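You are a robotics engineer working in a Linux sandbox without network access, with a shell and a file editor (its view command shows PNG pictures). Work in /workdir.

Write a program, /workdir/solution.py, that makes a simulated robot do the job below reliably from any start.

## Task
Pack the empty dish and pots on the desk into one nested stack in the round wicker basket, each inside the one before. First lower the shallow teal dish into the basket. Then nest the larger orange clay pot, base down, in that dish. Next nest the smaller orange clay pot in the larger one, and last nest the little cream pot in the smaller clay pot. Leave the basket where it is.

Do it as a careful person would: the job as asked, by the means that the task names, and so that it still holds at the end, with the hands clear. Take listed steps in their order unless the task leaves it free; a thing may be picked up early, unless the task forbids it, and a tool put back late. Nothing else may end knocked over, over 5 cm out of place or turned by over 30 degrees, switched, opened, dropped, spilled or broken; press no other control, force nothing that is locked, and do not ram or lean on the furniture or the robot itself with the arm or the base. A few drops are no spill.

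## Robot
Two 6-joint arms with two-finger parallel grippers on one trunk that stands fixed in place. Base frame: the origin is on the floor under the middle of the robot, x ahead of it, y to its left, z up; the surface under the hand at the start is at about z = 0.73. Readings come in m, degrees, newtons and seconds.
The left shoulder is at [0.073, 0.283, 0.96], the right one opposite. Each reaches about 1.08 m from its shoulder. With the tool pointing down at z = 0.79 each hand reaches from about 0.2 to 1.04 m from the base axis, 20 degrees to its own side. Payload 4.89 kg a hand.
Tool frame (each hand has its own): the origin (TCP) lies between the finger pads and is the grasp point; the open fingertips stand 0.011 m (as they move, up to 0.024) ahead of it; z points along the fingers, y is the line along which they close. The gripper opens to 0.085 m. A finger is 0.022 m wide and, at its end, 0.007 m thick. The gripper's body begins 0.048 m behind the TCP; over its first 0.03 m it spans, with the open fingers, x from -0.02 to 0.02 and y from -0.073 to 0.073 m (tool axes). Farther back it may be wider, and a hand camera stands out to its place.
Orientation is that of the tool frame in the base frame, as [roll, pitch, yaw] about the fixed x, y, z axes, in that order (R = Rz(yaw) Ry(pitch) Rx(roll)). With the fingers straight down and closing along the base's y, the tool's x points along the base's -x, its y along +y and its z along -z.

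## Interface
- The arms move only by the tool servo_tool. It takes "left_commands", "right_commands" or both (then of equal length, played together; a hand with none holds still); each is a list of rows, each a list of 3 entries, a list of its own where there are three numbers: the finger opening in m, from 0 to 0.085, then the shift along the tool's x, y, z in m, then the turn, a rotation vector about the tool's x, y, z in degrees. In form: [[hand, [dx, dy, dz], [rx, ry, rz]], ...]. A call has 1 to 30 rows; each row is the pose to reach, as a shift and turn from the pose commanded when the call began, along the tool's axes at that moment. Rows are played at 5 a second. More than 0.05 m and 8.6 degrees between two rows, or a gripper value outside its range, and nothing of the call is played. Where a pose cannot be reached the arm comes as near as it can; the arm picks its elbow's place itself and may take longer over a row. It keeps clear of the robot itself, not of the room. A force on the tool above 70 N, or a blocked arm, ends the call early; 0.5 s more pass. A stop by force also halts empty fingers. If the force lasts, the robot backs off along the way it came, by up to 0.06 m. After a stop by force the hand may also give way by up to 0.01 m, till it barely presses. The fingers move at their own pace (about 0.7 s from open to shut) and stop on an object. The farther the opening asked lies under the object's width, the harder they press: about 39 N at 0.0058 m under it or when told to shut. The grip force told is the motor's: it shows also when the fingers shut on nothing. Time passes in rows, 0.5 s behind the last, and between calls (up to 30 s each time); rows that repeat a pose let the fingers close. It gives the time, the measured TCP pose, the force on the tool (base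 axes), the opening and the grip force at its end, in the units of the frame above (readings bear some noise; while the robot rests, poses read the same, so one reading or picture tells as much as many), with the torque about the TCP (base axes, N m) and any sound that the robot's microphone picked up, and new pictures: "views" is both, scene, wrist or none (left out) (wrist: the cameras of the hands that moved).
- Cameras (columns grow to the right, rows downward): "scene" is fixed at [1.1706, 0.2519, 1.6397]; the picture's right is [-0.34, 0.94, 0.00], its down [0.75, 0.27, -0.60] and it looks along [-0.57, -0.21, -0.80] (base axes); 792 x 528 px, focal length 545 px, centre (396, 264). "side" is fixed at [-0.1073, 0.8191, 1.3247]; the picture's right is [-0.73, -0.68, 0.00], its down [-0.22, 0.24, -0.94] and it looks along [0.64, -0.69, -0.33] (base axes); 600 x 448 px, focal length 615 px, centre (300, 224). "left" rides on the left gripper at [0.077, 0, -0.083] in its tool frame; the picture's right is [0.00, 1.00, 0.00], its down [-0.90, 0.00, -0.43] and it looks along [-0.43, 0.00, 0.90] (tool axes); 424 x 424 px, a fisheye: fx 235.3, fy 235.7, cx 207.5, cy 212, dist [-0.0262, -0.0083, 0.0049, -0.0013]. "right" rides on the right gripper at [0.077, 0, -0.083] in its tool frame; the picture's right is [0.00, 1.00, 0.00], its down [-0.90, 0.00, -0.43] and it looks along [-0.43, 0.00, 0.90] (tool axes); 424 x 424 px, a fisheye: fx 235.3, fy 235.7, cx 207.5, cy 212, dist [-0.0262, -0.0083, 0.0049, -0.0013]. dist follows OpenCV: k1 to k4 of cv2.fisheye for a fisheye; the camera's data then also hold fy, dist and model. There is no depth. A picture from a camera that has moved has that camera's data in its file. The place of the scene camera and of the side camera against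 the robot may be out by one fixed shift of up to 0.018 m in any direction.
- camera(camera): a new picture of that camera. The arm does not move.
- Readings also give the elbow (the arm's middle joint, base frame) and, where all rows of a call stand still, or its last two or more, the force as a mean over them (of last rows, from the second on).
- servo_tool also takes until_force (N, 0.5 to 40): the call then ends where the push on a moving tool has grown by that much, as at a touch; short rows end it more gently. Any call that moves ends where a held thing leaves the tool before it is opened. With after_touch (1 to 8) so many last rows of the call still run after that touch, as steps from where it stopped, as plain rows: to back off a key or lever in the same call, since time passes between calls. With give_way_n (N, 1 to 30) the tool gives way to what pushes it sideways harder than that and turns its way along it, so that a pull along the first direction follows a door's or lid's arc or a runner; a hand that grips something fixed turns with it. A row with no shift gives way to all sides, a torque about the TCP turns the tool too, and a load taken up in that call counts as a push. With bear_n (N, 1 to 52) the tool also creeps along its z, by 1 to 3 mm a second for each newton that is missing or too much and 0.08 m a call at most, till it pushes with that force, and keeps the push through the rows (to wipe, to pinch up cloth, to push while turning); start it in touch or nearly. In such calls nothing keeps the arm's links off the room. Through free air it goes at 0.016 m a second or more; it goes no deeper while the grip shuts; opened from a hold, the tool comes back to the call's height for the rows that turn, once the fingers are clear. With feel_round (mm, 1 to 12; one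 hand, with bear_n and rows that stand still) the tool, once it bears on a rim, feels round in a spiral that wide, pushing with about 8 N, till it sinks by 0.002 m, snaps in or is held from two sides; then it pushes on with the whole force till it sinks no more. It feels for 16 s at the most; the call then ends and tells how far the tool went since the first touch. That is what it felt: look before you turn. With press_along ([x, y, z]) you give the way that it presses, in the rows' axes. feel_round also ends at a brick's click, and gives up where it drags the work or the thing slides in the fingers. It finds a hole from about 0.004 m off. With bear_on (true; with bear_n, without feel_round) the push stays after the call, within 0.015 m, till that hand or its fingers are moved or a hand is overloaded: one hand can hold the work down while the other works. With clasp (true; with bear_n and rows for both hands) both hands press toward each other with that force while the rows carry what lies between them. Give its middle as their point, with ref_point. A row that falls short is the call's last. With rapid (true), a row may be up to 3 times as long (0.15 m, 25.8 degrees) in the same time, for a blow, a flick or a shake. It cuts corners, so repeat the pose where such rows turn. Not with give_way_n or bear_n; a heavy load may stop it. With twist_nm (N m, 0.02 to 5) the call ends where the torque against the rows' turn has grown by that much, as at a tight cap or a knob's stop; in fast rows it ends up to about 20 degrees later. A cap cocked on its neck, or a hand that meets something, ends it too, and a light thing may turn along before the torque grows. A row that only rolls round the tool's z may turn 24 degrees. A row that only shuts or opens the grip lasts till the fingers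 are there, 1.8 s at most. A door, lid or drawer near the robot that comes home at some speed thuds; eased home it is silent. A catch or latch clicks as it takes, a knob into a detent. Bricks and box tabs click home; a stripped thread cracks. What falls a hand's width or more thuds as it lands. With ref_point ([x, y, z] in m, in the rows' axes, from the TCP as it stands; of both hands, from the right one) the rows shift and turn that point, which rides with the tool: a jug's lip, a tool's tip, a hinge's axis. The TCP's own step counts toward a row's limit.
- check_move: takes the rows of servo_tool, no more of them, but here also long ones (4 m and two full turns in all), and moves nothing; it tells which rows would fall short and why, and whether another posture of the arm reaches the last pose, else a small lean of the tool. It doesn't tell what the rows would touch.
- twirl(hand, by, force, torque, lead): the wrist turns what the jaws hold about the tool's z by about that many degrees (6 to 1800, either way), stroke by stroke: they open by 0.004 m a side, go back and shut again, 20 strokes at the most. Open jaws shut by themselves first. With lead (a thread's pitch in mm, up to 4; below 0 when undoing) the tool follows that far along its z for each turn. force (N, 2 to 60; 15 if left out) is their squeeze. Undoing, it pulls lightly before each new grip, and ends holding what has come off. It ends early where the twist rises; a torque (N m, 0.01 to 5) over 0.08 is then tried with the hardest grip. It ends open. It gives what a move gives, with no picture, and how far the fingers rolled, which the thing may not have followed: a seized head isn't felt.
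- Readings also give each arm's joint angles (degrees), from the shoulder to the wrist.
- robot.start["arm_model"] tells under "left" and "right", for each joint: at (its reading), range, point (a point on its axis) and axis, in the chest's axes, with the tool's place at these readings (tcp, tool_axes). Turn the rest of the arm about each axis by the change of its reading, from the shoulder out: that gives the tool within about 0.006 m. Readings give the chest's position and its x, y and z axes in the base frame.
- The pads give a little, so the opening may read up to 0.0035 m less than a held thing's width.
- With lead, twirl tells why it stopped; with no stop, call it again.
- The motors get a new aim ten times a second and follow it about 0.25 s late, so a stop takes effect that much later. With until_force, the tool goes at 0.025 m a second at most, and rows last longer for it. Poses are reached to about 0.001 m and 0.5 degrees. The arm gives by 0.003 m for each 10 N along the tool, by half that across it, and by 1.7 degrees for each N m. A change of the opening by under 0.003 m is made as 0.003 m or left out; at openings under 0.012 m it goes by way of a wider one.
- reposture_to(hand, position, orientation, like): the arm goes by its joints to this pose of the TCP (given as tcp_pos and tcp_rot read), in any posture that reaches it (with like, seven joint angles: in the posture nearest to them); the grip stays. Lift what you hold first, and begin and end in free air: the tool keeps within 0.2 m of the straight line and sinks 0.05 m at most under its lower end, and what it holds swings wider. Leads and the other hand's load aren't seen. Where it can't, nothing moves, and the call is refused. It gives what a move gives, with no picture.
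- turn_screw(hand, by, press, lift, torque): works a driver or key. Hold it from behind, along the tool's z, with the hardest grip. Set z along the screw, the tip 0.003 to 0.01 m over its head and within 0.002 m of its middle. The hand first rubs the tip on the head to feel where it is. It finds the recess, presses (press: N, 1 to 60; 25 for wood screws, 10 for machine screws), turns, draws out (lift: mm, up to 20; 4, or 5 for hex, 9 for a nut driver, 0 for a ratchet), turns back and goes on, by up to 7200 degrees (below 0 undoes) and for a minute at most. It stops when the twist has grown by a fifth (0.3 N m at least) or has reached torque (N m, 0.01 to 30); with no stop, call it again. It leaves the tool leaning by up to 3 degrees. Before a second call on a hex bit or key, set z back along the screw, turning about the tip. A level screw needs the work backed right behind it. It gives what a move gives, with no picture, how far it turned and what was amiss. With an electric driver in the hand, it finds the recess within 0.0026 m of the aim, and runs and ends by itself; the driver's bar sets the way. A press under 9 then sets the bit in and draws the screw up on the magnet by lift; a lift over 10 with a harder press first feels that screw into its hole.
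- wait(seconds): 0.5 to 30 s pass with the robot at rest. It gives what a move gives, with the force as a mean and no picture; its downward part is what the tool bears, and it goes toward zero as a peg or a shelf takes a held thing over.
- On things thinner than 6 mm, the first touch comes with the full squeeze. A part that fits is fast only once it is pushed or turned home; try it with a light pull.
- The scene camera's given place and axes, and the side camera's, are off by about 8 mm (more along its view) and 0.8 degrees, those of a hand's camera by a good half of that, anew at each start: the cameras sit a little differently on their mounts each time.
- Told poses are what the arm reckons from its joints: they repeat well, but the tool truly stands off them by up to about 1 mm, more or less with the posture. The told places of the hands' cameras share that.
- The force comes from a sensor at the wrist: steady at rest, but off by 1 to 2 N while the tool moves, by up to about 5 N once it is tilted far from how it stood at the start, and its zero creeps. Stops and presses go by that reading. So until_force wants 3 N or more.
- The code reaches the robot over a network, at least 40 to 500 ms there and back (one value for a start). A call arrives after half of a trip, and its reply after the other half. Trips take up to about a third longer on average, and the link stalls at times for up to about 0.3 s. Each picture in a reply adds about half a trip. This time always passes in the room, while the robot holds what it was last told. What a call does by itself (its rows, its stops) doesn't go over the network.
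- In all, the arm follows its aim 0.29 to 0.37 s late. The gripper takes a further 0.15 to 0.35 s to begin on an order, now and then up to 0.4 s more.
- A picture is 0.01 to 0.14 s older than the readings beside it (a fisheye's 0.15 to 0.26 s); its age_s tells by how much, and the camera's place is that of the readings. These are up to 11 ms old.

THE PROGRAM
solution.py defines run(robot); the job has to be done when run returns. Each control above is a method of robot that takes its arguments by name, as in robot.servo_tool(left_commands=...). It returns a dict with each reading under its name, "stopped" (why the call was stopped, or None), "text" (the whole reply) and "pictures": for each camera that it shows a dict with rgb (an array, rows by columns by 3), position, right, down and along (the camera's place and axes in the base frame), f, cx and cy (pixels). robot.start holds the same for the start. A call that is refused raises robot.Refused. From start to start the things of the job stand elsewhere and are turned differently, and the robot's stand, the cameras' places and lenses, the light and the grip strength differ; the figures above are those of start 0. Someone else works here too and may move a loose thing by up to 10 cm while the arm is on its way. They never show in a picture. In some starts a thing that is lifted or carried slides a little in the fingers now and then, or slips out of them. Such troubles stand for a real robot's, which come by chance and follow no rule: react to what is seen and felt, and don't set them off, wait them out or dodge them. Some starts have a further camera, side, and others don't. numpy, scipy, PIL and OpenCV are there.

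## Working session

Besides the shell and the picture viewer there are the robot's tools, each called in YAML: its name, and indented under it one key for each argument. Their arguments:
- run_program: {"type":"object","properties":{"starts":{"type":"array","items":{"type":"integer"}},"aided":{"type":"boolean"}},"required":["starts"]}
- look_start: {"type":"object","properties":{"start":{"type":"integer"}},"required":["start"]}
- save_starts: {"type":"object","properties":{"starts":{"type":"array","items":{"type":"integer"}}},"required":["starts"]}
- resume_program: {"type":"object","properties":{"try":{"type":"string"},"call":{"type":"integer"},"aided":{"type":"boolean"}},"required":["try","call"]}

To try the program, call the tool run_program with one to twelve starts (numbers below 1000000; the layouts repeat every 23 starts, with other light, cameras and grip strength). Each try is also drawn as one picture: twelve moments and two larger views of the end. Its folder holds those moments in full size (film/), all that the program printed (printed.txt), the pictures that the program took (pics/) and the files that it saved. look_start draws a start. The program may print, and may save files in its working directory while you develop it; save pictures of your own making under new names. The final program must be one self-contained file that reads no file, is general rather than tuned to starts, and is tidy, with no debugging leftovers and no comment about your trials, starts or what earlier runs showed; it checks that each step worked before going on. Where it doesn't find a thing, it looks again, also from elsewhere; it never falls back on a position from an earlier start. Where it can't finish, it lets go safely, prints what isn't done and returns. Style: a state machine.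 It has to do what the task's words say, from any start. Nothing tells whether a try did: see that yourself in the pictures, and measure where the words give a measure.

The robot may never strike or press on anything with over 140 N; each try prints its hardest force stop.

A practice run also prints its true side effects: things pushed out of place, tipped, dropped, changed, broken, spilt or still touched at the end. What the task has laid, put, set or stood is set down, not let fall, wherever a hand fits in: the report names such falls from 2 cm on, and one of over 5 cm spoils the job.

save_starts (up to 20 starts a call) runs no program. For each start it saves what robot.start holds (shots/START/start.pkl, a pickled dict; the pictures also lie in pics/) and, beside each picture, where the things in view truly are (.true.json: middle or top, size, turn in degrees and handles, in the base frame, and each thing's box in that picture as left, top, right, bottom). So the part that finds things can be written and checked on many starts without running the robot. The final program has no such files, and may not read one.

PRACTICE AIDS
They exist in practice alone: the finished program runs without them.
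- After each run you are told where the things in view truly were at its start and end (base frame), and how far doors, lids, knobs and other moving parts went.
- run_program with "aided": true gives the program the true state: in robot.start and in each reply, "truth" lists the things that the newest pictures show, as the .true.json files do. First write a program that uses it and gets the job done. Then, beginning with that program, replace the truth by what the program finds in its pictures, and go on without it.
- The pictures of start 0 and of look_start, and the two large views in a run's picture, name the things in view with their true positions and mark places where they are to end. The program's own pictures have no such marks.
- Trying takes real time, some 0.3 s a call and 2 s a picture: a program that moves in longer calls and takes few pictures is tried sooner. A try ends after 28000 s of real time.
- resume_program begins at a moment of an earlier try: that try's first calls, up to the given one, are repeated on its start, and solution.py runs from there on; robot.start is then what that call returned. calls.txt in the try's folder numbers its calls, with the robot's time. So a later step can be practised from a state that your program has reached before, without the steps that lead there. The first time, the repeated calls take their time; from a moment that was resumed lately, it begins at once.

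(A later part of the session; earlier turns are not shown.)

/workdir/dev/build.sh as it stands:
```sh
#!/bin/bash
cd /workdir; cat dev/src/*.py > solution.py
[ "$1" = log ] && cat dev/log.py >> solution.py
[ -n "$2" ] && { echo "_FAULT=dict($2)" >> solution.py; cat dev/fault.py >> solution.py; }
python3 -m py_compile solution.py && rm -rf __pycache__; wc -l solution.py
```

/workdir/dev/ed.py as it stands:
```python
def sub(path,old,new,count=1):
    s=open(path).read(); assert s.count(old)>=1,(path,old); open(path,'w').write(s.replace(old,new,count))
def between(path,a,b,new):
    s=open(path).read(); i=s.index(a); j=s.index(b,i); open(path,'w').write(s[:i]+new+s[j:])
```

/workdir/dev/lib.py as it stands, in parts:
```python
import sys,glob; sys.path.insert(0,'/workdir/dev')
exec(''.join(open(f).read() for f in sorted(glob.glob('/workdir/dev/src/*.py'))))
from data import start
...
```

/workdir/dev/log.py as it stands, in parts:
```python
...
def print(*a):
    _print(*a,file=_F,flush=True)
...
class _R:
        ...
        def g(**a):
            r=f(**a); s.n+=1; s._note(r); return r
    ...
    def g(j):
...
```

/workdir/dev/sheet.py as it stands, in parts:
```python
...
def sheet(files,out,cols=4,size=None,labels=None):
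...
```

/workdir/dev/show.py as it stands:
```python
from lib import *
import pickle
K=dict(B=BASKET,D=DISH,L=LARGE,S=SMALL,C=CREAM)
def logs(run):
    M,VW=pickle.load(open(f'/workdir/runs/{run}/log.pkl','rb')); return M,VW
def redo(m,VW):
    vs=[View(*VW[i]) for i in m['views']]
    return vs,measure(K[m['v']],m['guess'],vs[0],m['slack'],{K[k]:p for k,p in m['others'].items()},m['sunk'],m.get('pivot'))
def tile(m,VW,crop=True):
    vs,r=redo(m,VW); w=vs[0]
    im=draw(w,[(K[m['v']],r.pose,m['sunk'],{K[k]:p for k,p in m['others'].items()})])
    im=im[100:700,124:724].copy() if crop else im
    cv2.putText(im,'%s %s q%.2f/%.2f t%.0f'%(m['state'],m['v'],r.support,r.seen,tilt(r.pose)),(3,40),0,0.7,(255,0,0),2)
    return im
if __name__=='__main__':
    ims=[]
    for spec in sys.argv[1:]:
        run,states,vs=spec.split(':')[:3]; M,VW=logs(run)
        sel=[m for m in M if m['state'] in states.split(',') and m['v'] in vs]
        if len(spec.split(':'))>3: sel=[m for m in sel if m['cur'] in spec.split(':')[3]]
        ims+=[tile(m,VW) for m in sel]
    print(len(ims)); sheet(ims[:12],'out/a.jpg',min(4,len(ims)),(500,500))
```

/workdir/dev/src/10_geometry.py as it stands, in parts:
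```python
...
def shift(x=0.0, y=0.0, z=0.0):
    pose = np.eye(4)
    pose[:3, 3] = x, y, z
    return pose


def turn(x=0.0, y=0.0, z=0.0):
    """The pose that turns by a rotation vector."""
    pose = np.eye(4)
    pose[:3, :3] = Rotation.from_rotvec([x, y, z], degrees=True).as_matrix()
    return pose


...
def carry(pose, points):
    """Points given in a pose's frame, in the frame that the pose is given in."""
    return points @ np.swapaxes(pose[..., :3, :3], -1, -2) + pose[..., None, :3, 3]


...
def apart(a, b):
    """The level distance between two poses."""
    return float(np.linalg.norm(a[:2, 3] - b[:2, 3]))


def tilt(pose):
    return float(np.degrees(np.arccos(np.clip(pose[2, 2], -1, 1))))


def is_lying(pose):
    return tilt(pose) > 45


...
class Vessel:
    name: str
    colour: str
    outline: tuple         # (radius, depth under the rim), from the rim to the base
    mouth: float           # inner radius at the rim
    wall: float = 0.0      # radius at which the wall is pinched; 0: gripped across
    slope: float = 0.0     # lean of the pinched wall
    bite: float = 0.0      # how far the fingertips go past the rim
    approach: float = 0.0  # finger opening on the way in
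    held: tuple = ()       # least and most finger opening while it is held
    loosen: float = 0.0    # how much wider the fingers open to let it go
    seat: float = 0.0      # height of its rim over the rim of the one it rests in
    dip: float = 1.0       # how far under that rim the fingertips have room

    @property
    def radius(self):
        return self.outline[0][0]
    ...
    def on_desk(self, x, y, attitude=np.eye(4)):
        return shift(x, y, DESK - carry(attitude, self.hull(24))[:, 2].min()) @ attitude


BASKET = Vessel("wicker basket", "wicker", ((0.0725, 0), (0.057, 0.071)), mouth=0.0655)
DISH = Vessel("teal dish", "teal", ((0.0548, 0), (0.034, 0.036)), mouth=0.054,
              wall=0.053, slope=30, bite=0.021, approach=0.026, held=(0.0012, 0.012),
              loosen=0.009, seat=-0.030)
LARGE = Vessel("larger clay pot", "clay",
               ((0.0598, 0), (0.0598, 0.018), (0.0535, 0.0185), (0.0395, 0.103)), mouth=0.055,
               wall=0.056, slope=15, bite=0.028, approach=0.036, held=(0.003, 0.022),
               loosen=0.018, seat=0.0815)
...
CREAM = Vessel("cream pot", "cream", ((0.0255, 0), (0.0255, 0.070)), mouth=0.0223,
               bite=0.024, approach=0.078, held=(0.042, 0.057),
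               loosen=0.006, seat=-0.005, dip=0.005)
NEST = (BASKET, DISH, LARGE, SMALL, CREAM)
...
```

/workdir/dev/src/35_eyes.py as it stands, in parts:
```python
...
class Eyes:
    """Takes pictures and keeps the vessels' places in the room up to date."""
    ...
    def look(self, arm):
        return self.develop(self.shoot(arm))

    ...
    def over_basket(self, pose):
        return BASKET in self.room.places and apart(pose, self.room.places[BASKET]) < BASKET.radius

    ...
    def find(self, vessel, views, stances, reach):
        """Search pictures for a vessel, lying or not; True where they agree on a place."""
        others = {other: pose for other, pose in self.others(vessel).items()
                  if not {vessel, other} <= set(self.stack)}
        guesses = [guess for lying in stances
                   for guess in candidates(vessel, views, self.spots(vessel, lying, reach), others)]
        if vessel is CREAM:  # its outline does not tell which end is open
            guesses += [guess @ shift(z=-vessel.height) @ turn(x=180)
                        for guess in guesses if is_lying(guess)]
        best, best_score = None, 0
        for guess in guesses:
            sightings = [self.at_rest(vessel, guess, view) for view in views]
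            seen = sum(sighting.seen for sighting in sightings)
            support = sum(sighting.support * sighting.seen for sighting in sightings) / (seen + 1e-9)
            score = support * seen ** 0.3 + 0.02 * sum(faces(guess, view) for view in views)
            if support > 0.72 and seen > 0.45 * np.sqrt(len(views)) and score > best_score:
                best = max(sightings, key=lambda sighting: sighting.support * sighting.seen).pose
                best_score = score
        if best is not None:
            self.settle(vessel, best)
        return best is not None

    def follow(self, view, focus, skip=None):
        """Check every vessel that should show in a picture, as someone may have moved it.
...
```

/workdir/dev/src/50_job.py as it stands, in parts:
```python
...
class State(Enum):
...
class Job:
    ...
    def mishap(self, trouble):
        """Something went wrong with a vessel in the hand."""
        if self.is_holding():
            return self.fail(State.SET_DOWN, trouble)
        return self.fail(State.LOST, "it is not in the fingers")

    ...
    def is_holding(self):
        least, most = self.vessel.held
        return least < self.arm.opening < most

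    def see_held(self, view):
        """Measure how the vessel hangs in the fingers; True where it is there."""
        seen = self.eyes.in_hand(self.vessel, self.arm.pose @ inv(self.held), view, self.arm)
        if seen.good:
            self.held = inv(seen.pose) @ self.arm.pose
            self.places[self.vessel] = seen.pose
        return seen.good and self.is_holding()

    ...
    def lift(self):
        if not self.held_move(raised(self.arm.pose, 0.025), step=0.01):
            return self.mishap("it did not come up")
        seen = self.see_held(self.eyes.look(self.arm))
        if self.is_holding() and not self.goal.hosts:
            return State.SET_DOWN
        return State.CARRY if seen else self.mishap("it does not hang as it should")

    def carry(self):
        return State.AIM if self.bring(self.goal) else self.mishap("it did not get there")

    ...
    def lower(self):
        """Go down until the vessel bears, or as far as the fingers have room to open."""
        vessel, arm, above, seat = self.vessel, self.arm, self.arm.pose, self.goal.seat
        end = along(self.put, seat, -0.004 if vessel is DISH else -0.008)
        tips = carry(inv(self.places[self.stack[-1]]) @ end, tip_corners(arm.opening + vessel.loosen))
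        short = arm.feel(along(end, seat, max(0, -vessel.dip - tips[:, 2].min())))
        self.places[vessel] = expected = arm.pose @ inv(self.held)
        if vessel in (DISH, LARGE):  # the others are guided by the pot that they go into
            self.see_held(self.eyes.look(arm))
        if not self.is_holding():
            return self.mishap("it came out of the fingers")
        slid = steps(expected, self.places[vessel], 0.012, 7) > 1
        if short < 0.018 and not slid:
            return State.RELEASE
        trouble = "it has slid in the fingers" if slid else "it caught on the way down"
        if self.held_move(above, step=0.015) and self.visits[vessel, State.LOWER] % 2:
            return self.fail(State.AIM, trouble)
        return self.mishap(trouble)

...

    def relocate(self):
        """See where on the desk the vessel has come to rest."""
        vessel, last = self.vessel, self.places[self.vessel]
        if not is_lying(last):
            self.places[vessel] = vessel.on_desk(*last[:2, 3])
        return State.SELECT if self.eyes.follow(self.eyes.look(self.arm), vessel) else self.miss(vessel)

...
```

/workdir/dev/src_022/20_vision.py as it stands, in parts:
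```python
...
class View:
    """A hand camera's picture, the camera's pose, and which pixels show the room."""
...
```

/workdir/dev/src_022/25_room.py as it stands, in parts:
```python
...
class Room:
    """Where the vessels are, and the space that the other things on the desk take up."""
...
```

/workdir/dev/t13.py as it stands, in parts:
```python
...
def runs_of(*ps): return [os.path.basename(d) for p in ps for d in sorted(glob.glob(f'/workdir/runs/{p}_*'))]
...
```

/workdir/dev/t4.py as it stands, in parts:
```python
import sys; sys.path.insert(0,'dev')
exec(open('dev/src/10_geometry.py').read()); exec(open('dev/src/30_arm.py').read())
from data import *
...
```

```bash
cd /workdir; grep -A24 "FAULT topple" runs/026_start126/log.txt | cut -c1-150; grep -A14 "FAULT topple" runs/026_start128/log.txt | cut -c1-150; cd dev; python3 - <<'E'
from show import *
ims=[]
for run in ('026_start126','026_start128','026_start127'):
    M,VW=logs(run); seen=[]
    ms=[m for m in M if m['v']=='C' and m['state'] in('approach','relocate','search') and m['truth']['C']['tilt']>60]
    for i in sorted({m['views'][0] for m in ms if m['state']=='approach'})[:4]:
        m=max((m for m in ms if m['views'][0]==i),key=lambda m:m['support'])
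        im=tile(m,VW); cv2.putText(im,str(m['pose'][:3,2].round(1)),(3,70),0,0.7,(255,0,0),2); ims.append(im)
sheet(ims[:12],'out/a.jpg',4,(400,400))
E
```

```text
FAULT topple C 50.0
 85 177.4 fingers 81.1 -> 85.2 asked 87.1 [ 2. -1. -1.] 0.0
 87 181.4 lost     C [0.8, -0.024, 0.755] t89 err[-35, 51, 50] t56 w85.2 f[2, -1, -2] 
cream pot: the cream pot is not seen where it should be
 88 181.4 relocate C [0.8, -0.024, 0.755] t89 err[-35, 51, 50] t56 q0.44/1.00 w85.2 f[2, -1, -2] 
 96 199.7 search   C [0.8, -0.024, 0.755] t89 err[-1, 1, 0] t90 q0.33/0.73 w85.2 f[1, 0, 0] 
 96 199.7 plan      w85.2 f[1, 0, 0] left cost 3.83 side 1 tooltilt 45 roll 15 hosts 0
cream pot: the cream pot is not seen where it should be
 99 220.7 approach C [0.8, -0.024, 0.755] t89 err[-1, 1, 0] t90 q0.29/1.00 w84.7 f[0, 1, 0] 
107 238.4 search   C [0.8, -0.024, 0.755] t89 err[0, 0, 0] t90 q0.34/1.00 w84.7 f[0, 1, 0] 
107 238.4 plan      w84.7 f[0, 1, 0] right cost 4.57 side 1 tooltilt 48 roll 25 hosts 0
cream pot: it has been moved
110 259.8 approach C [0.8, -0.024, 0.755] t89 err[1, 0, 0] t90 q0.06/0.59 w85.2 f[-6, -2, 14] 
110 259.8 plan      w85.2 f[-6, -2, 14] left cost 3.83 side 1 tooltilt 45 roll 15 hosts 0
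cream pot: the cream pot is not seen where it should be
113 279.9 approach C [0.8, -0.024, 0.755] t89 err[1, 0, 0] t90 q0.24/1.00 w84.7 f[0, 2, -1] 
130 322.8 search   C [0.8, -0.024, 0.755] t89 err[0, 1, 0] t90 q0.35/0.74 w85.2 f[0, 0, 0] 
130 322.8 plan      w85.2 f[0, 0, 0] left cost 3.82 side 1 tooltilt 45 roll 14 hosts 0
cream pot: it has been moved
133 344.2 approach C [0.8, -0.024, 0.755] t89 err[1, 1, 1] t90 q0.29/0.93 w84.7 f[1, 2, -1] 
133 344.2 plan      w84.7 f[1, 2, -1] right cost 4.04 side 1 tooltilt 40 roll 35 hosts 0
cream pot: it has been moved
136 363.9 approach C [0.8, -0.024, 0.755] t89 err[1, 0, 0] t90 q0.38/0.88 w85.2 f[0, -1, 1] 
136 363.9 plan      w85.2 f[0, -1, 1] left cost 3.83 side 1 tooltilt 45 roll 15 hosts 0
cream pot: the cream pot is not seen where it should be
FAULT topple C 50.0
 85 186.7 fingers 80.9 -> 85.1 asked 86.9 [ 2. -1.  0.] 0.0
 87 190.7 lost     C [0.814, 0.063, 0.755] t90 err[-64, 33, 47] t54 w85.1 f[2, -1, 0] 
 88 190.7 relocate C [0.814, 0.063, 0.755] t90 err[-1, 1, 0] t90 q0.37/1.00 w85.1 f[2, -1, 0] 
 88 190.7 plan      w85.1 f[2, -1, 0] right cost 4.78 side 1 tooltilt 48 roll 42 hosts 0
cream pot: it has been moved
 91 206.1 approach C [0.814, 0.063, 0.755] t90 err[1, 0, 0] t90 q0.19/0.45 w85.1 f[-4, 1, 3] 
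 91 206.1 plan      w85.1 f[-4, 1, 3] left cost 3.86 side 1 tooltilt 45 roll 29 hosts 0
cream pot: the cream pot is not seen where it should be
 94 225.9 approach C [0.814, 0.063, 0.755] t90 err[1, 0, 0] t90 q0.32/1.00 w85.1 f[-1, 1, -3] 
111 269.5 search   C [0.814, 0.063, 0.755] t90 err[2, -1, 0] t90 q0.49/0.64 w85.1 f[0, 0, 0] 
111 269.5 plan      w85.1 f[0, 0, 0] left cost 3.86 side 1 tooltilt 45 roll 29 hosts 0
cream pot: the cream pot is not seen where it should be
114 290.1 approach C [0.814, 0.063, 0.755] t90 err[2, -1, 0] t90 q0.44/0.81 w85.1 f[-1, 1, -3] 
122 307.8 search   C [0.814, 0.063, 0.755] t90 err[1, 0, 0] t90 q0.21/1.00 w85.1 f[1, 0, 0] 
```

View /workdir/dev/out/a.jpg

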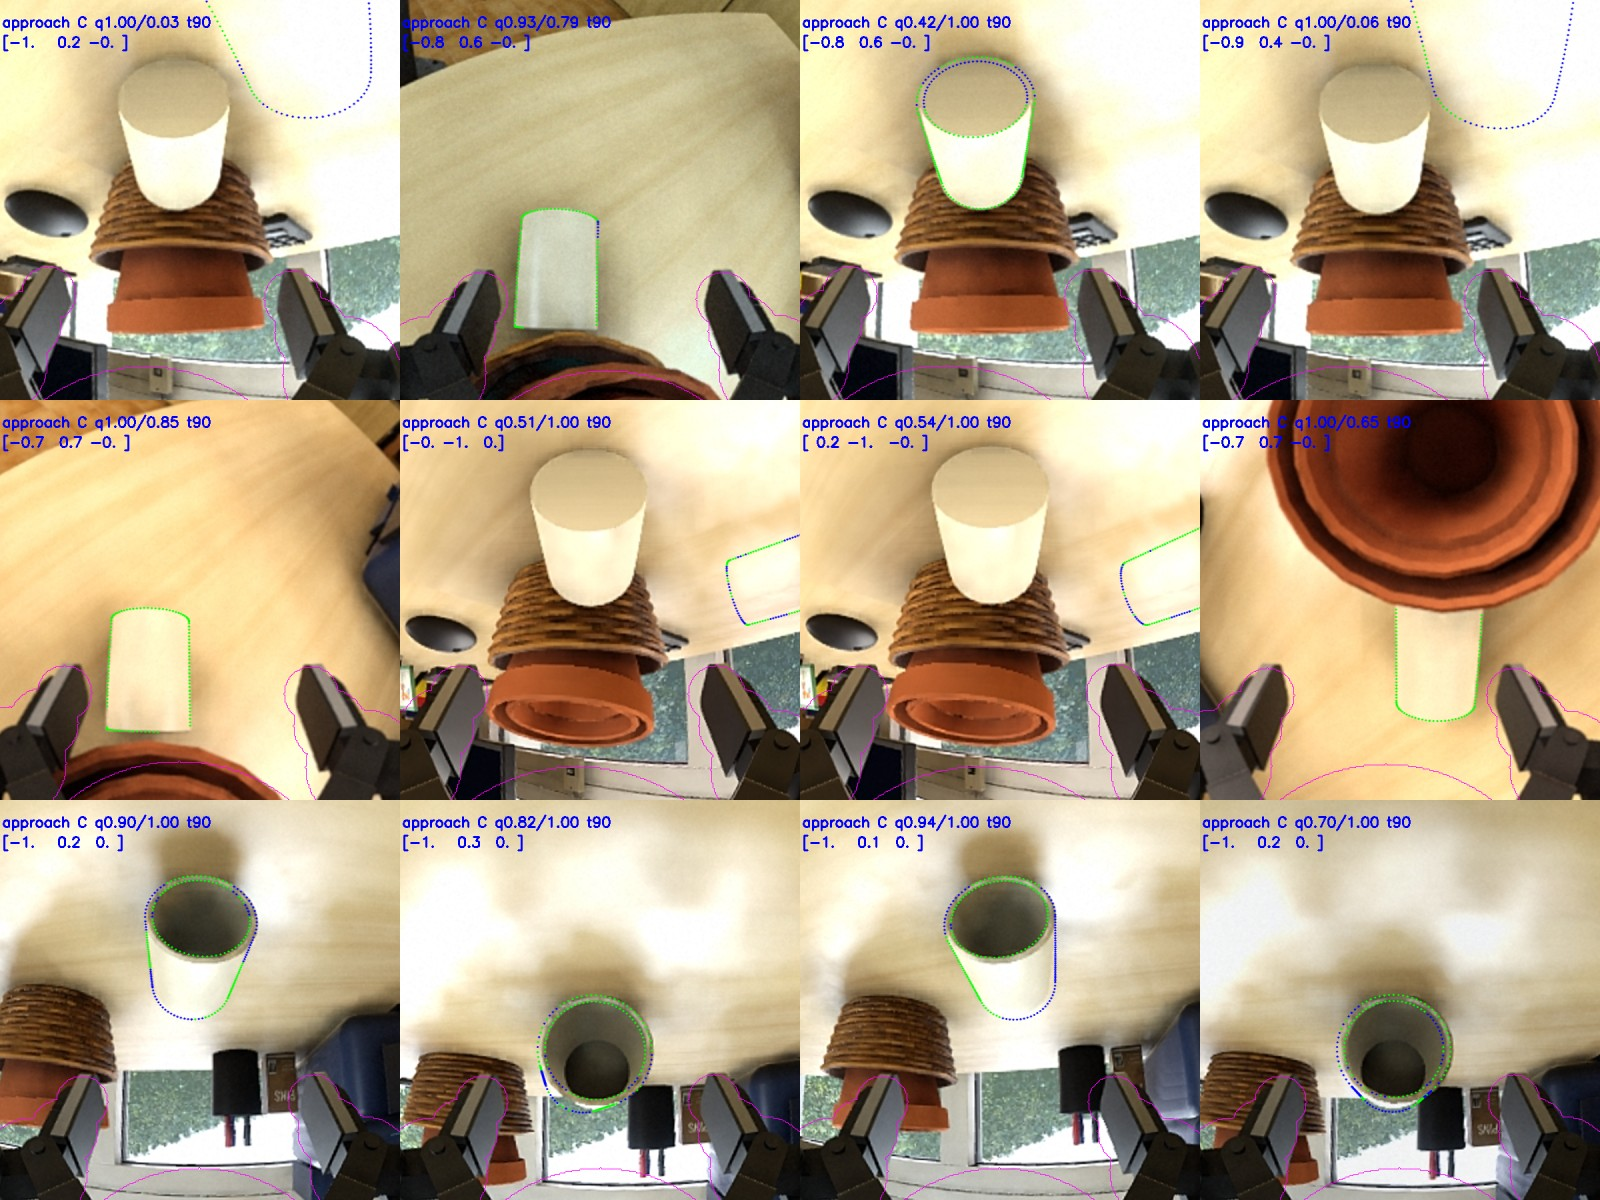

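```bash
cd /workdir && python3 - <<'E'
import sys; sys.path.insert(0,'dev')
from ed import sub, between
G,V,A,Y,P,J=['dev/src/'+n for n in ('10_geometry.py','20_vision.py','30_arm.py','35_eyes.py','40_plan.py','50_job.py')]
sub(Y,"        return BASKET in self.room.places and apart(pose, self.room.places[BASKET]) < BASKET.radius",
"""        foot = BASKET.outline[-1][0]
        return BASKET in self.room.places and apart(pose, self.room.places[BASKET]) < 0.9 * foot""")
between(Y,"        if vessel is CREAM:  # its outline","        best, best_score",'''        if vessel is CREAM:  # its outline does not tell which end is open
            last = self.room.places.get(vessel, np.eye(4))
            guesses += [last] * is_lying(last)
            guesses += [guess @ shift(z=-vessel.height) @ turn(x=180)
                        for guess in guesses if is_lying(guess)]
''')
E
cat > dev/t26.py <<'E'
# lying cream: search and approach offline
from t13 import *
for run in runs_of(*sys.argv[1:]):
    M,VW=logs(run); groups=[]
    for m in M:
        if m['v']=='C' and m['truth']['C']['tilt']>60 and m['truth']['C']['centre'][2]>0.7 and m['state'] in('search','approach','relocate'):
            i=m['views'][0]
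            if any(i in g[1] for g in groups): continue
            if m['state']=='search' and groups and groups[-1][0]=='search' and len(groups[-1][1])<4: groups[-1][1].append(i)
            else: groups.append((m['state'],[i],m))
    room=Room(); room.solid[:]=False; room.gaps=np.ones(Room.CELLS); out=[]
    if not groups: continue
    room.places.update({K[k]:p for k,p in groups[0][2]['others'].items()}); eyes=Eyes(None,room,list(NEST[:4]))
    for st,ids,m in groups:
        T=m['truth']['C']; views=[View(*VW[i]) for i in ids]
        if st=='search' or CREAM not in room.places:
            room.places[CREAM]=CREAM.on_desk(*T['centre'][:2]); ok=eyes.find(CREAM,views,{False,True},0.35)
        else: ok=eyes.follow(views[0],CREAM)
        p=room.places[CREAM]; out.append('%s%s%d/%d'%(st[0],'+' if ok else '-',np.degrees(np.arctan2(p[1,2],p[0,2])),1000*np.linalg.norm((p@shift(z=-.035))[:3,3]-T['centre'])))
    print(run,' '.join(out))
E
cd dev; python3 t26.py 026 025 023
```

```text
026_start126 r+-38/0 s+-37/1 a+-38/1 s+-37/0 a+-38/1 a+-38/1 s+-38/0 s+-37/1 a+-38/1 a+-38/0 a+-38/1 s+-37/0 a+-38/0 a+-38/1
026_start127 r+174/3 a+169/2 a+162/5 a+172/5 a+171/4
026_start128 r+-45/1 a+-45/1 a+-45/2 s+-45/1 s+134/2 a+-45/2 s+-44/0 a+-44/1 a+-45/2 s+-45/1 s+134/1 a+-45/2 s+-45/1 s+134/2 a+-45/2 s+-45/1 s+133/2 a+-45/2 s+-45/1 s+134/2
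025_start117 r+-112/320 s+-34/1
025_start120 r+-158/1 s+20/1 a+21/1 a+21/1
025_start122 r+84/1 a+85/0 s+-95/1 a+-95/0 a+-96/1
025_start123 r-0/11 s-0/11 s+-154/1 a--154/1 s+29/1 a+27/1 a+29/1
023_start117 r+69/0 s+67/1 a+69/2 a+70/2
```

```bash
cd /workdir && dev/build.sh log "topple='C',toward=True"
```

```text
1505 solution.py
```

run_program:
  starts: [126,128,132,135]
  aided: true

```text
start 126: the program ran to its end; ended at 325 s after 144 calls; force stops 0; side effects: none; picture: runs/027_start126/film.png
truly, at the start (base frame, m): sorting dish middle [0.812, 0.121, 0.748], turned -135.0 degrees; wicker pot middle [0.881, -0.082, 0.766], turned -66.0 degrees; clay flower pot middle [0.649, -0.049, 0.781], turned -82.0 degrees; clay flower pot middle [0.798, 0.333, 0.771], turned 18.0 degrees; brush pot middle [0.671, 0.121, 0.765], turned -32.0 degrees; pencil case middle [0.66, -0.39, 0.759]; computer mouse middle [0.829, -0.224, 0.747], turned -86.0 degrees
truly, at the end (base frame, m): sorting dish middle [0.886, -0.089, 0.753], turned -119.0 degrees; wicker pot middle [0.885, -0.09, 0.765], turned -64.0 degrees; clay flower pot middle [0.886, -0.088, 0.801], turned -93.0 degrees; clay flower pot middle [0.887, -0.087, 0.808], turned 27.0 degrees; brush pot middle [0.887, -0.086, 0.809], turned -46.0 degrees; pencil case middle [0.66, -0.39, 0.759]
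truly, parts that move: printer scan key slides from 0 (shut) to 2 (open) mm: -0 at the start, -0 to -0 on the way, -0 at the end; printer copy key slides from 0 (shut) to 2 (open) mm: -0 at the start, -0 to -0 on the way, -0 at the end; printer power key slides from 0 (shut) to 2 (open) mm: -0 at the start, -0 to -0 on the way, -0 at the end; ink hatch turns from 0 (shut) to 95 (open) degrees: -0 at the start, -0 to -0 on the way, -0 at the end; printer output flap turns from 0 (shut) to 90 (open) degrees: 0 at the start, 0 to 0 on the way, 0 at the end; keyboard space key slides from 0 (shut) to 2 (open) mm: -0 at the start, -0 to -0 on the way, -0 at the end; keyboard save key slides from 0 (shut) to 2 (open) mm: -0 at the start, -0 to -0 on the way, -0 at the end; keyboard z key slides from 0 (shut) to 2 (open) mm: -0 at the start, -0 to -0 on the way, -0 at the end

start 128: the program ran to its end; ended at 328 s after 138 calls; force stops 0; side effects: none; picture: runs/027_start128/film.png
truly, at the start (base frame, m): sorting dish middle [0.882, 0.162, 0.748], turned -149.0 degrees; wicker pot middle [0.869, -0.02, 0.766], turned 12.0 degrees; clay flower pot middle [0.64, -0.117, 0.781], turned 6.0 degrees; clay flower pot middle [0.755, 0.343, 0.771], turned -45.0 degrees; brush pot middle [0.69, 0.153, 0.765], turned -85.0 degrees; pencil case middle [0.66, -0.39, 0.759]; computer mouse middle [0.829, -0.224, 0.747], turned -86.0 degrees
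truly, at the end (base frame, m): sorting dish middle [0.871, -0.026, 0.753], turned -120.0 degrees; wicker pot middle [0.872, -0.027, 0.765], turned 13.0 degrees; clay flower pot middle [0.871, -0.023, 0.801], turned -9.0 degrees; clay flower pot middle [0.873, -0.021, 0.808], turned -111.0 degrees; brush pot middle [0.873, -0.021, 0.809], turned -153.0 degrees; pencil case middle [0.66, -0.39, 0.759]
truly, parts that move: printer scan key slides from 0 (shut) to 2 (open) mm: -0 at the start, -0 to -0 on the way, -0 at the end; printer copy key slides from 0 (shut) to 2 (open) mm: -0 at the start, -0 to -0 on the way, -0 at the end; printer power key slides from 0 (shut) to 2 (open) mm: -0 at the start, -0 to -0 on the way, -0 at the end; ink hatch turns from 0 (shut) to 95 (open) degrees: -0 at the start, -0 to -0 on the way, -0 at the end; printer output flap turns from 0 (shut) to 90 (open) degrees: 0 at the start, 0 to 0 on the way, 0 at the end; keyboard space key slides from 0 (shut) to 2 (open) mm: -0 at the start, -0 to -0 on the way, -0 at the end; keyboard save key slides from 0 (shut) to 2 (open) mm: -0 at the start, -0 to -0 on the way, -0 at the end; keyboard z key slides from 0 (shut) to 2 (open) mm: -0 at the start, -0 to -0 on the way, -0 at the end

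start 132: the program ran to its end; ended at 274 s after 113 calls; force stops 0; side effects: none; picture: runs/027_start132/film.png
truly, at the start (base frame, m): sorting dish middle [0.762, 0.332, 0.748], turned -164.0 degrees; wicker pot middle [0.905, -0.043, 0.766], turned 46.0 degrees; clay flower pot middle [0.716, -0.201, 0.781], turned 160.0 degrees; clay flower pot middle [0.69, 0.2, 0.771], turned -90.0 degrees; brush pot middle [0.793, 0.128, 0.765], turned 132.0 degrees; printer power key middle [0.957, 0.41, 0.922], slid to -0.0 (shut 0.0, open 0.002); printer copy key middle [0.957, 0.374, 0.922], slid to -0.0 (shut 0.0, open 0.002); printer scan key middle [0.957, 0.338, 0.922], slid to -0.0 (shut 0.0, open 0.002)
truly, at the end (base frame, m): sorting dish middle [0.908, -0.037, 0.753], turned -177.0 degrees; wicker pot middle [0.906, -0.036, 0.766], turned 46.0 degrees; clay flower pot middle [0.908, -0.036, 0.801], turned 168.0 degrees; clay flower pot middle [0.908, -0.036, 0.798], turned -147.0 degrees; brush pot middle [0.907, -0.037, 0.799], turned 134.0 degrees; pencil case middle [0.71, -0.39, 0.759]
truly, parts that move: printer power key slides from 0 (shut) to 2 (open) mm: -0 at the start, -0 to -0 on the way, -0 at the end; printer copy key slides from 0 (shut) to 2 (open) mm: -0 at the start, -0 to -0 on the way, -0 at the end; printer scan key slides from 0 (shut) to 2 (open) mm: -0 at the start, -0 to -0 on the way, -0 at the end; ink hatch turns from 0 (shut) to 95 (open) degrees: -0 at the start, -0 to -0 on the way, -0 at the end; printer output flap turns from 0 (shut) to 90 (open) degrees: 0 at the start, 0 to 0 on the way, 0 at the end; keyboard mail key slides from 0 (shut) to 2 (open) mm: -0 at the start, -0 to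 -0 on the way, -0 at the end; keyboard print key slides from 0 (shut) to 2 (open) mm: -0 at the start, -0 to -0 on the way, -0 at the end; keyboard space key slides from 0 (shut) to 2 (open) mm: -0 at the start, -0 to -0 on the way, -0 at the end

start 135: the program ran to its end; ended at 312 s after 149 calls; force stops 0; side effects: none; picture: runs/027_start135/film.png
truly, at the start (base frame, m): sorting dish middle [0.954, 0.189, 0.748], turned -66.0 degrees; wicker pot middle [0.905, -0.008, 0.766], turned -27.0 degrees; clay flower pot middle [0.698, -0.143, 0.781], turned -162.0 degrees; clay flower pot middle [0.796, 0.274, 0.771], turned -15.0 degrees; brush pot middle [0.763, 0.14, 0.765], turned 26.0 degrees; printer scan key middle [0.957, 0.338, 0.922], slid to -0.0 (shut 0.0, open 0.002); printer copy key middle [0.957, 0.374, 0.922], slid to -0.0 (shut 0.0, open 0.002); printer power key middle [0.957, 0.41, 0.922], slid to -0.0 (shut 0.0, open 0.002); pencil case middle [0.71, -0.39, 0.759]; printer output flap middle [0.936, 0.535, 0.814], turned to 0.0 degrees (shut 0.0, open 90.0); ink hatch middle [1.046, 0.365, 0.936], turned to -0.0 degrees (shut 0.0, open 95.0); computer mouse middle [0.879, -0.224, 0.747], turned -86.0 degrees
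truly, at the end (base frame, m): sorting dish middle [0.903, -0.009, 0.753], turned -85.0 degrees; wicker pot middle [0.901, -0.009, 0.766], turned -27.0 degrees; clay flower pot middle [0.903, -0.008, 0.801], turned -179.0 degrees; clay flower pot middle [0.903, -0.009, 0.798], turned 1.0 degrees; brush pot middle [0.903, -0.009, 0.799], turned -62.0 degrees; pencil case middle [0.71, -0.39, 0.759]
truly, parts that move: printer scan key slides from 0 (shut) to 2 (open) mm: -0 at the start, -0 to -0 on the way, -0 at the end; printer copy key slides from 0 (shut) to 2 (open) mm: -0 at the start, -0 to -0 on the way, -0 at the end; printer power key slides from 0 (shut) to 2 (open) mm: -0 at the start, -0 to -0 on the way, -0 at the end; printer output flap turns from 0 (shut) to 90 (open) degrees: 0 at the start, 0 to 0 on the way, 0 at the end; ink hatch turns from 0 (shut) to 95 (open) degrees: -0 at the start, -0 to -0 on the way, -0 at the end; keyboard mail key slides from 0 (shut) to 2 (open) mm: -0 at the start, -0 to -0 on the way, -0 at the end; keyboard print key slides from 0 (shut) to 2 (open) mm: -0 at the start, -0 to -0 on the way, -0 at the end; keyboard space key slides from 0 (shut) to 2 (open) mm: -0 at the start, -0 to -0 on the way, -0 at the end
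```

```bash
cd /workdir && python3 dev/summ.py 027; for d in runs/027_*; do echo == $d; grep -A60 "FAULT topple" $d/log.txt | grep "plan\|search\|set_down\|lift\|reloc" | cut -c1-120; done
```

```text
027_start126 ['144', '325.2'] D15/t0 L0/t2 S32/t2 C25/t3 end 0/0/3/3/3 | lift:C:1:q0.00 approach:C:5:q0.68 lift:C:9:q0.77
       FAULT topple C 50.0
       cream pot: the cream pot is not seen where it should be
027_start128 ['138', '328.4'] D15/t0 L0/t2 S31/t1 C25/t3 end 0/0/4/3/3 | lift:C:2:q0.00 lift:C:9:q0.43
       FAULT topple C 50.0
027_start132 ['113', '273.3'] D14/t0 L0/t2 S40/t2 C24/t3 end 0/0/3/3/3 | approach:C:2:q0.36
       cream pot: it has been moved
       FAULT topple C 50.0
       cream pot: the cream pot is not seen where it should be
027_start135 ['149', '312.4'] D14/t0 L0/t1 S41/t2 C25/t2 end 0/0/2/2/2 | 
       larger clay pot: it has slid in the fingers
       larger clay pot: it has slid in the fingers
       smaller clay pot: it has been moved
       FAULT topple C 50.0
== runs/027_start126
 88 181.8 relocate C [0.794, -0.037, 0.754] t90 err[-1, 0, 2] t90 q0.28/0.98 w85.2 f[2, -1, -2] 
 88 181.8 plan      w85.2 f[2, -1, -2] right cost 21.82 side 1 tooltilt 15 roll -122 hosts 0
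 97 208.1 lift     C [0.794, -0.037, 0.779] t90 err[1, -1, 1] t90 q0.00/0.00 w50.9 f[1, 0, -3] 
103 227.1 set_down C [0.759, 0.07, 0.754] t90 err[0, -5, 2] t90 w57.1 f[0, 0, -1] 
104 227.1 relocate C [0.759, 0.07, 0.754] t90 err[0, -5, 2] t90 q0.48/0.93 w57.1 f[0, 0, -1] 
112 245.4 search   C [0.759, 0.07, 0.754] t90 err[-1, 0, 1] t90 q0.48/1.00 w85.2 f[0, 0, 0] 
112 245.4 plan      w85.2 f[0, 0, 0] right cost 3.72 side 1 tooltilt 45 roll 23 hosts 0
120 271.4 lift     C [0.761, 0.072, 0.78] t89 err[-9, 0, 2] t89 q0.77/0.67 w52.1 f[0, -1, -3] 
126 289.6 set_down C [0.726, -0.064, 0.765] t0 err[0, 4, 10] t0 w58.1 f[2, -2, -3] 
127 289.6 relocate C [0.726, -0.064, 0.765] t0 err[0, 0, 0] t0 q1.00/1.00 w58.1 f[2, -2, -3] 
127 289.6 plan      w58.1 f[2, -2, -3] right cost 0.26 side 1 tooltilt 10 roll -2 hosts 4
135 303.6 lift     C [0.726, -0.063, 0.79] t0 err[-1, 0, 1] t1 q0.91/0.64 w51.6 f[0, 0, -3] 
== runs/027_start128
 88 192.1 relocate C [0.803, 0.05, 0.754] t90 err[-2, 1, 1] t90 q0.37/1.00 w85.1 f[2, 0, 0] 
 88 192.1 plan      w85.1 f[2, 0, 0] right cost 21.64 side 1 tooltilt 15 roll -106 hosts 0
 97 218.7 lift     C [0.802, 0.05, 0.779] t90 err[1, -2, 1] t90 q0.00/0.00 w51.3 f[1, 0, -3] 
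103 237.5 set_down C [0.718, -0.08, 0.754] t90 err[-2, -4, 2] t90 w57.4 f[0, 1, -1] 
104 237.5 relocate C [0.718, -0.08, 0.754] t90 err[-1, 1, 2] t90 q0.88/1.00 w57.4 f[0, 1, -1] 
104 237.5 plan      w57.4 f[0, 1, -1] left cost 3.89 side 1 tooltilt 45 roll -26 hosts 0
113 266.3 lift     C [0.718, -0.08, 0.779] t89 err[-3, -1, 9] t110 q0.43/0.67 w51.7 f[-3, 0, -5] 
119 285.5 set_down C [0.743, 0.069, 0.765] t0 err[6, 28, 6] t0 w57.8 f[2, 4, -5] 
120 285.5 relocate C [0.743, 0.069, 0.765] t0 err[1, 2, 0] t0 q0.39/0.36 w57.8 f[2, 4, -5] 
120 285.5 plan      w57.8 f[2, 4, -5] right cost 0.44 side 1 tooltilt 10 roll 7 hosts 4
129 306.4 lift     C [0.743, 0.071, 0.79] t0 err[0, 0, 0] t1 q0.92/0.60 w48.6 f[0, 0, -2] 
== runs/027_start132
 88 206.4 relocate C [0.792, 0.066, 0.765] t0 err[0, 15, 37] t55 q0.40/0.93 w85.3 f[0, -3, -1] 
 96 227.7 search   C [0.792, 0.066, 0.765] t0 err[2, 2, 0] t0 q0.32/0.61 w85.3 f[0, 0, 0] 
 96 227.7 plan      w85.3 f[0, 0, 0] right cost 0.88 side 1 tooltilt 18 roll 5 hosts 4
104 247.2 lift     C [0.792, 0.065, 0.79] t0 err[2, -1, 1] t4 q1.00/0.65 w51.2 f[-1, -2, -2] 
== runs/027_start135
116 230.2 relocate C [0.806, 0.187, 0.754] t90 err[3, 1, 1] t90 q0.42/1.00 w85.3 f[1, 0, -1] 
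116 230.2 plan      w85.3 f[1, 0, -1] left cost 4.87 side 1 tooltilt 46 roll -65 hosts 0
125 259.7 lift     C [0.806, 0.186, 0.779] t89 err[1, 1, -2] t87 q1.00/0.73 w50.8 f[0, -1, -3] 
131 278.5 set_down C [0.809, 0.092, 0.765] t0 err[4, -1, 1] t0 w57.2 f[-1, 1, 0] 
132 278.5 relocate C [0.809, 0.092, 0.765] t0 err[4, 1, 0] t0 q1.00/1.00 w57.2 f[-1, 1, 0] 
132 278.5 plan      w57.2 f[-1, 1, 0] left cost 1.44 side 1 tooltilt 18 roll 6 hosts 4
140 289.9 lift     C [0.81, 0.093, 0.79] t0 err[4, 1, 0] t1 q0.95/0.68 w50.8 f[0, 0, -3] 
```

```bash
cd /workdir && grep -B8 -A9 "has slid" runs/027_start135/log.txt | cut -c1-150 | head -34; grep -h " lower    L" runs/02[567]_*/log.txt | cut -c1-80;  cd dev; python3 - <<'E'
from show import *
ims=[]
for run in ('027_start135','023_start117','023_start113'):
    M,VW=logs(run)
    ms=[m for m in M if m['v']=='L' and m['state']=='lower']; i=ms[0]['views'][0]; ms=[m for m in ms if m['views'][0]==i]
    ims+=[tile(ms[0],VW),tile(max(ms,key=lambda m:m['support']),VW)]; print([(round(m['support'],2),round(tilt(m['pose']))) for m in ms])
sheet([ims[k] for k in (0,2,4,1,3,5)],'out/a.jpg',3,(480,480))
E
```

```text
 35  79.5 release  D [0.902, -0.008, 0.753] t0 err[1, -1, 15] t28 | B [0.901, -0.009, 0.766] t0 err[6, 2, -1] t0 w14.9 f[0, 0, 0] 
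 36  79.5 check    D [0.902, -0.008, 0.753] t0 err[3, -1, -2] t1 q1.00/1.00 | B [0.901, -0.009, 0.766] t0 err[1, 1, -1] t0 q0.94/0.93 w14.9 f[0, 0, 0]
 36  79.5 plan      w14.9 f[0, 0, 0] right cost 0.06 side 1 tooltilt 15 roll 2 hosts 2
 41  92.2 approach L [0.698, -0.143, 0.781] t0 err[1, 0, 0] t0 q1.00/0.88 w36.4 f[0, 0, 0] 
 43  97.3 grip     L [0.694, -0.142, 0.782] t1 err[5, -1, -1] t0 w8.8 f[1, 1, 0] 
 45  99.3 lift     L [0.695, -0.144, 0.805] t2 err[1, 1, 0] t2 q0.96/0.76 w8.8 f[-1, 1, -3] 
 46 103.9 carry    L [0.904, -0.01, 0.871] t0 err[2, 0, 0] t0 w8.8 f[0, 0, -2] 
 48 105.5 aim      L [0.903, -0.009, 0.87] t1 err[1, 0, 1] t0 q0.96/0.76 | D [0.902, -0.008, 0.753] t0 err[2, -1, -2] t1 q1.00/0.57 w8.8 f[0, 0, -3] 
larger clay pot: it has slid in the fingers
 51 112.0 lower    L [0.903, -0.009, 0.869] t1 err[8, 4, -3] t7 q0.79/0.77 | D [0.902, -0.008, 0.753] t0 err[2, -1, -2] t1 w8.8 f[1, 0, -3] dz 69.7
 53 113.7 aim      L [0.903, -0.008, 0.869] t1 err[1, 0, 1] t0 q0.95/0.77 | D [0.902, -0.008, 0.753] t0 err[2, 0, -2] t1 q1.00/0.56 w8.8 f[0, -1, -3] 
larger clay pot: it has slid in the fingers
 56 120.2 lower    L [0.902, -0.008, 0.869] t1 err[8, 5, -4] t6 q0.77/0.76 | D [0.902, -0.008, 0.753] t0 err[2, 0, -2] t1 w8.8 f[0, 0, -3] dz 69.2
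 59 129.5 fingers 8.8 -> 26.4 asked 26.8 [-0. -1.  0.] 0.6
 61 133.5 set_down L [0.694, -0.154, 0.781] t0 err[6, 12, -2] t0 w26.4 f[0, 0, 0] 
 62 133.5 relocate L [0.694, -0.154, 0.781] t0 err[1, 0, 0] t0 q1.00/0.86 w26.4 f[0, 0, 0] 
 62 133.5 plan      w26.4 f[0, 0, 0] right cost 0.06 side 1 tooltilt 15 roll 1 hosts 2
 66 138.1 approach L [0.694, -0.154, 0.781] t0 err[1, 1, 0] t0 q1.00/0.88 w36.4 f[0, 0, 1] 
 68 143.0 grip     L [0.695, -0.153, 0.782] t1 err[0, 0, -1] t0 w8.8 f[0, 0, 0] 
 70 144.9 lift     L [0.695, -0.155, 0.806] t2 err[2, 0, 0] t2 q0.94/0.76 w8.8 f[0, 0, -3] 
 71 149.6 carry    L [0.901, -0.007, 0.871] t1 err[2, -1, 0] t0 w8.8 f[0, 0, -3] 
 69 159.2 lower    L [0.892, -0.098, 0.801] t1 err[1, 0, 1] t1 q0.67/0.75 | D [0
 69 146.1 lower    L [0.841, -0.024, 0.801] t0 err[1, -1, 0] t0 q0.66/0.74 | D [
 70 148.8 lower    L [0.871, -0.057, 0.801] t1 err[0, -1, 1] t1 q0.68/0.77 | D [
 72 148.7 lower    L [0.708, 0.045, 0.801] t2 err[1, -1, -1] t1 q0.56/0.59 | D [
 68 132.3 lower    L [0.852, -0.003, 0.801] t1 err[-1, -2, -1] t1 q0.59/0.55 | D
 74 157.0 lower    L [0.858, -0.092, 0.801] t1 err[0, 0, 0] t0 q0.69/0.75 | D [0
 54 120.2 lower    L [0.726, -0.003, 0.801] t1 err[6, -2, -2] t6 q0.72/0.75 | D 
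 50 101.1 lower    L [0.884, -0.087, 0.801] t2 err[0, 1, 1] t1 q0.69/0.76 | D [0
 50 107.7 lower    L [0.816, -0.047, 0.801] t2 err[0, 1, 2] t0 q0.70/0.78 | D [0
 50 109.4 lower    L [0.869, -0.02, 0.801] t2 err[3, 0, 1] t4 q0.51/0.57 | D [0.
 50 101.8 lower    L [0.884, -0.087, 0.801] t2 err[0, 0, 1] t0 q0.72/0.77 | D [0
 50 110.2 lower    L [0.869, -0.022, 0.801] t2 err[3, 0, 1] t4 q0.51/0.57 | D [0
 50 126.2 lower    L [0.907, -0.036, 0.801] t2 err[2, 0, -1] t1 q0.65/0.72 | D [
 51 112.0 lower    L [0.903, -0.009, 0.869] t1 err[8, 4, -3] t7 q0.79/0.77 | D [
 56 120.2 lower    L [0.902, -0.008, 0.869] t1 err[8, 5, -4] t6 q0.77/0.76 | D [
 75 155.0 lower    L [0.903, -0.008, 0.801] t0 err[1, 0, 1] t0 q0.74/0.76 | D [0
[(np.float64(0.71), 0), (np.float64(0.87), 7), (np.float64(0.71), 9), (np.float64(0.84), 7), (np.float64(0.84), 6), (np.float64(0.79), 5)]
[(np.float64(0.82), 5), (np.float64(0.79), 7), (np.float64(0.79), 6), (np.float64(0.91), 6), (np.float64(0.9), 5), (np.float64(0.96), 5)]
[(np.float64(0.69), 1), (np.float64(0.68), 9), (np.float64(0.69), 9), (np.float64(0.73), 8), (np.float64(0.79), 6), (np.float64(0.61), 19)]
```

View /workdir/dev/out/a.jpg

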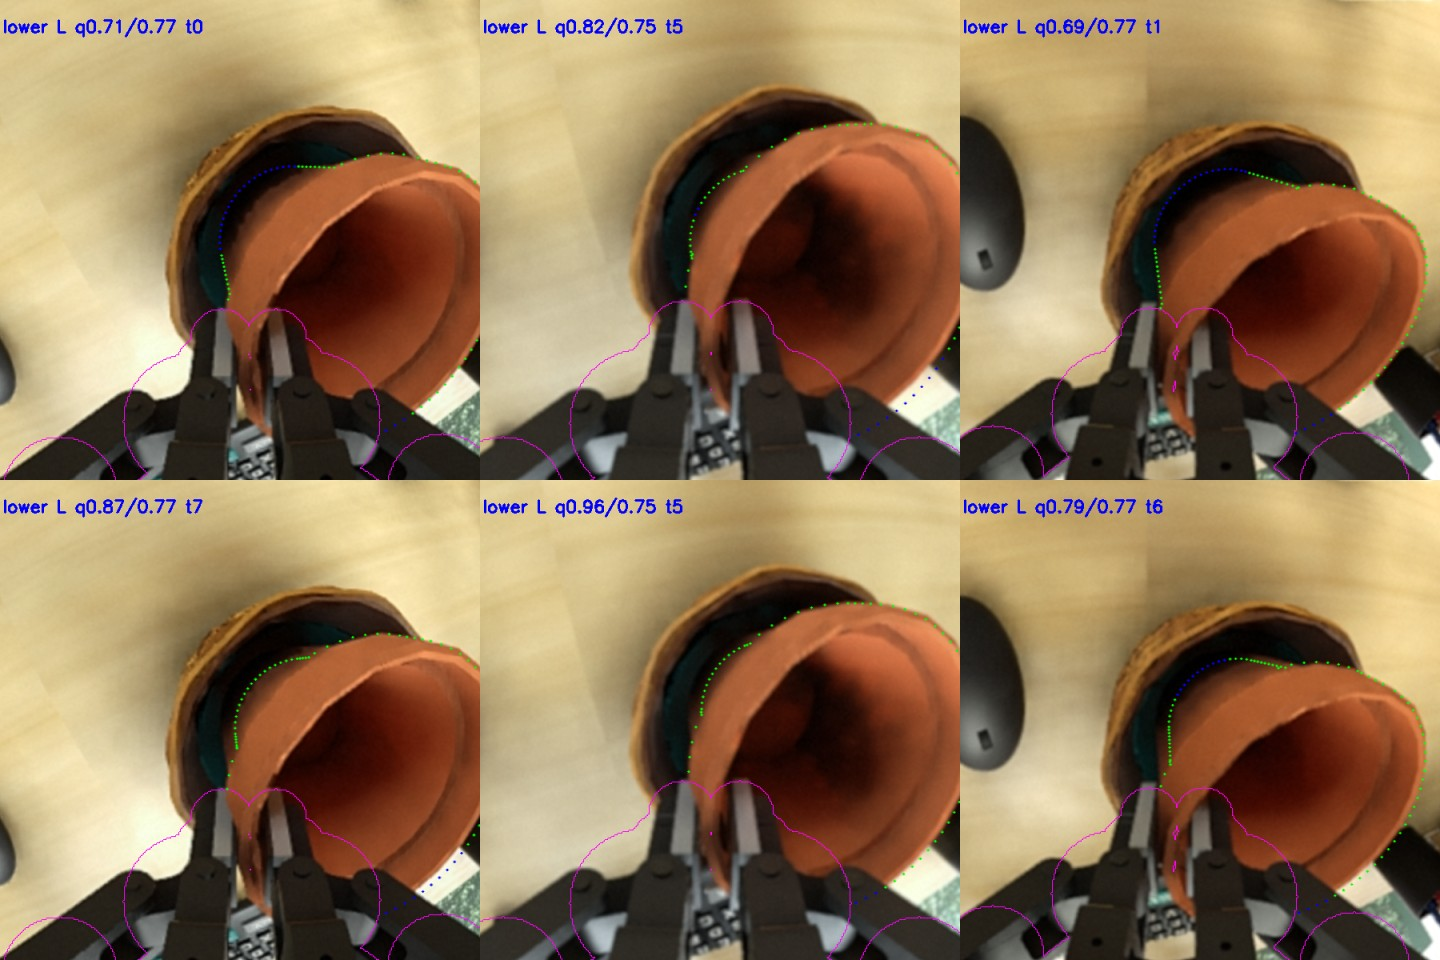

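```bash
cd /workdir && python3 - <<'E'
import sys; sys.path.insert(0,'dev')
from ed import sub, between
G,V,A,Y,P,J=['dev/src/'+n for n in ('10_geometry.py','20_vision.py','30_arm.py','35_eyes.py','40_plan.py','50_job.py')]
sub(J,"        if vessel in (DISH, LARGE):  # the others are guided by the pot that they go into\n","        if vessel is DISH:  # it is hard to take out again, so first see that it has not slid\n")
between(J,"        seen = self.see_held(self.eyes.look(self.arm))\n        if self.is_holding() and not","    def carry(self):",'''        end_on = self.vessel is CREAM and is_lying(self.origin)  # the camera cannot measure it then
        seen = end_on or self.see_held(self.eyes.look(self.arm))
        if self.is_holding() and not self.goal.hosts:
            return State.SET_DOWN
        return State.CARRY if seen else self.mishap("it does not hang as it should")

''')
E
cp -r dev/src dev/src_028; dev/build.sh log
```

```text
1439 solution.py
```

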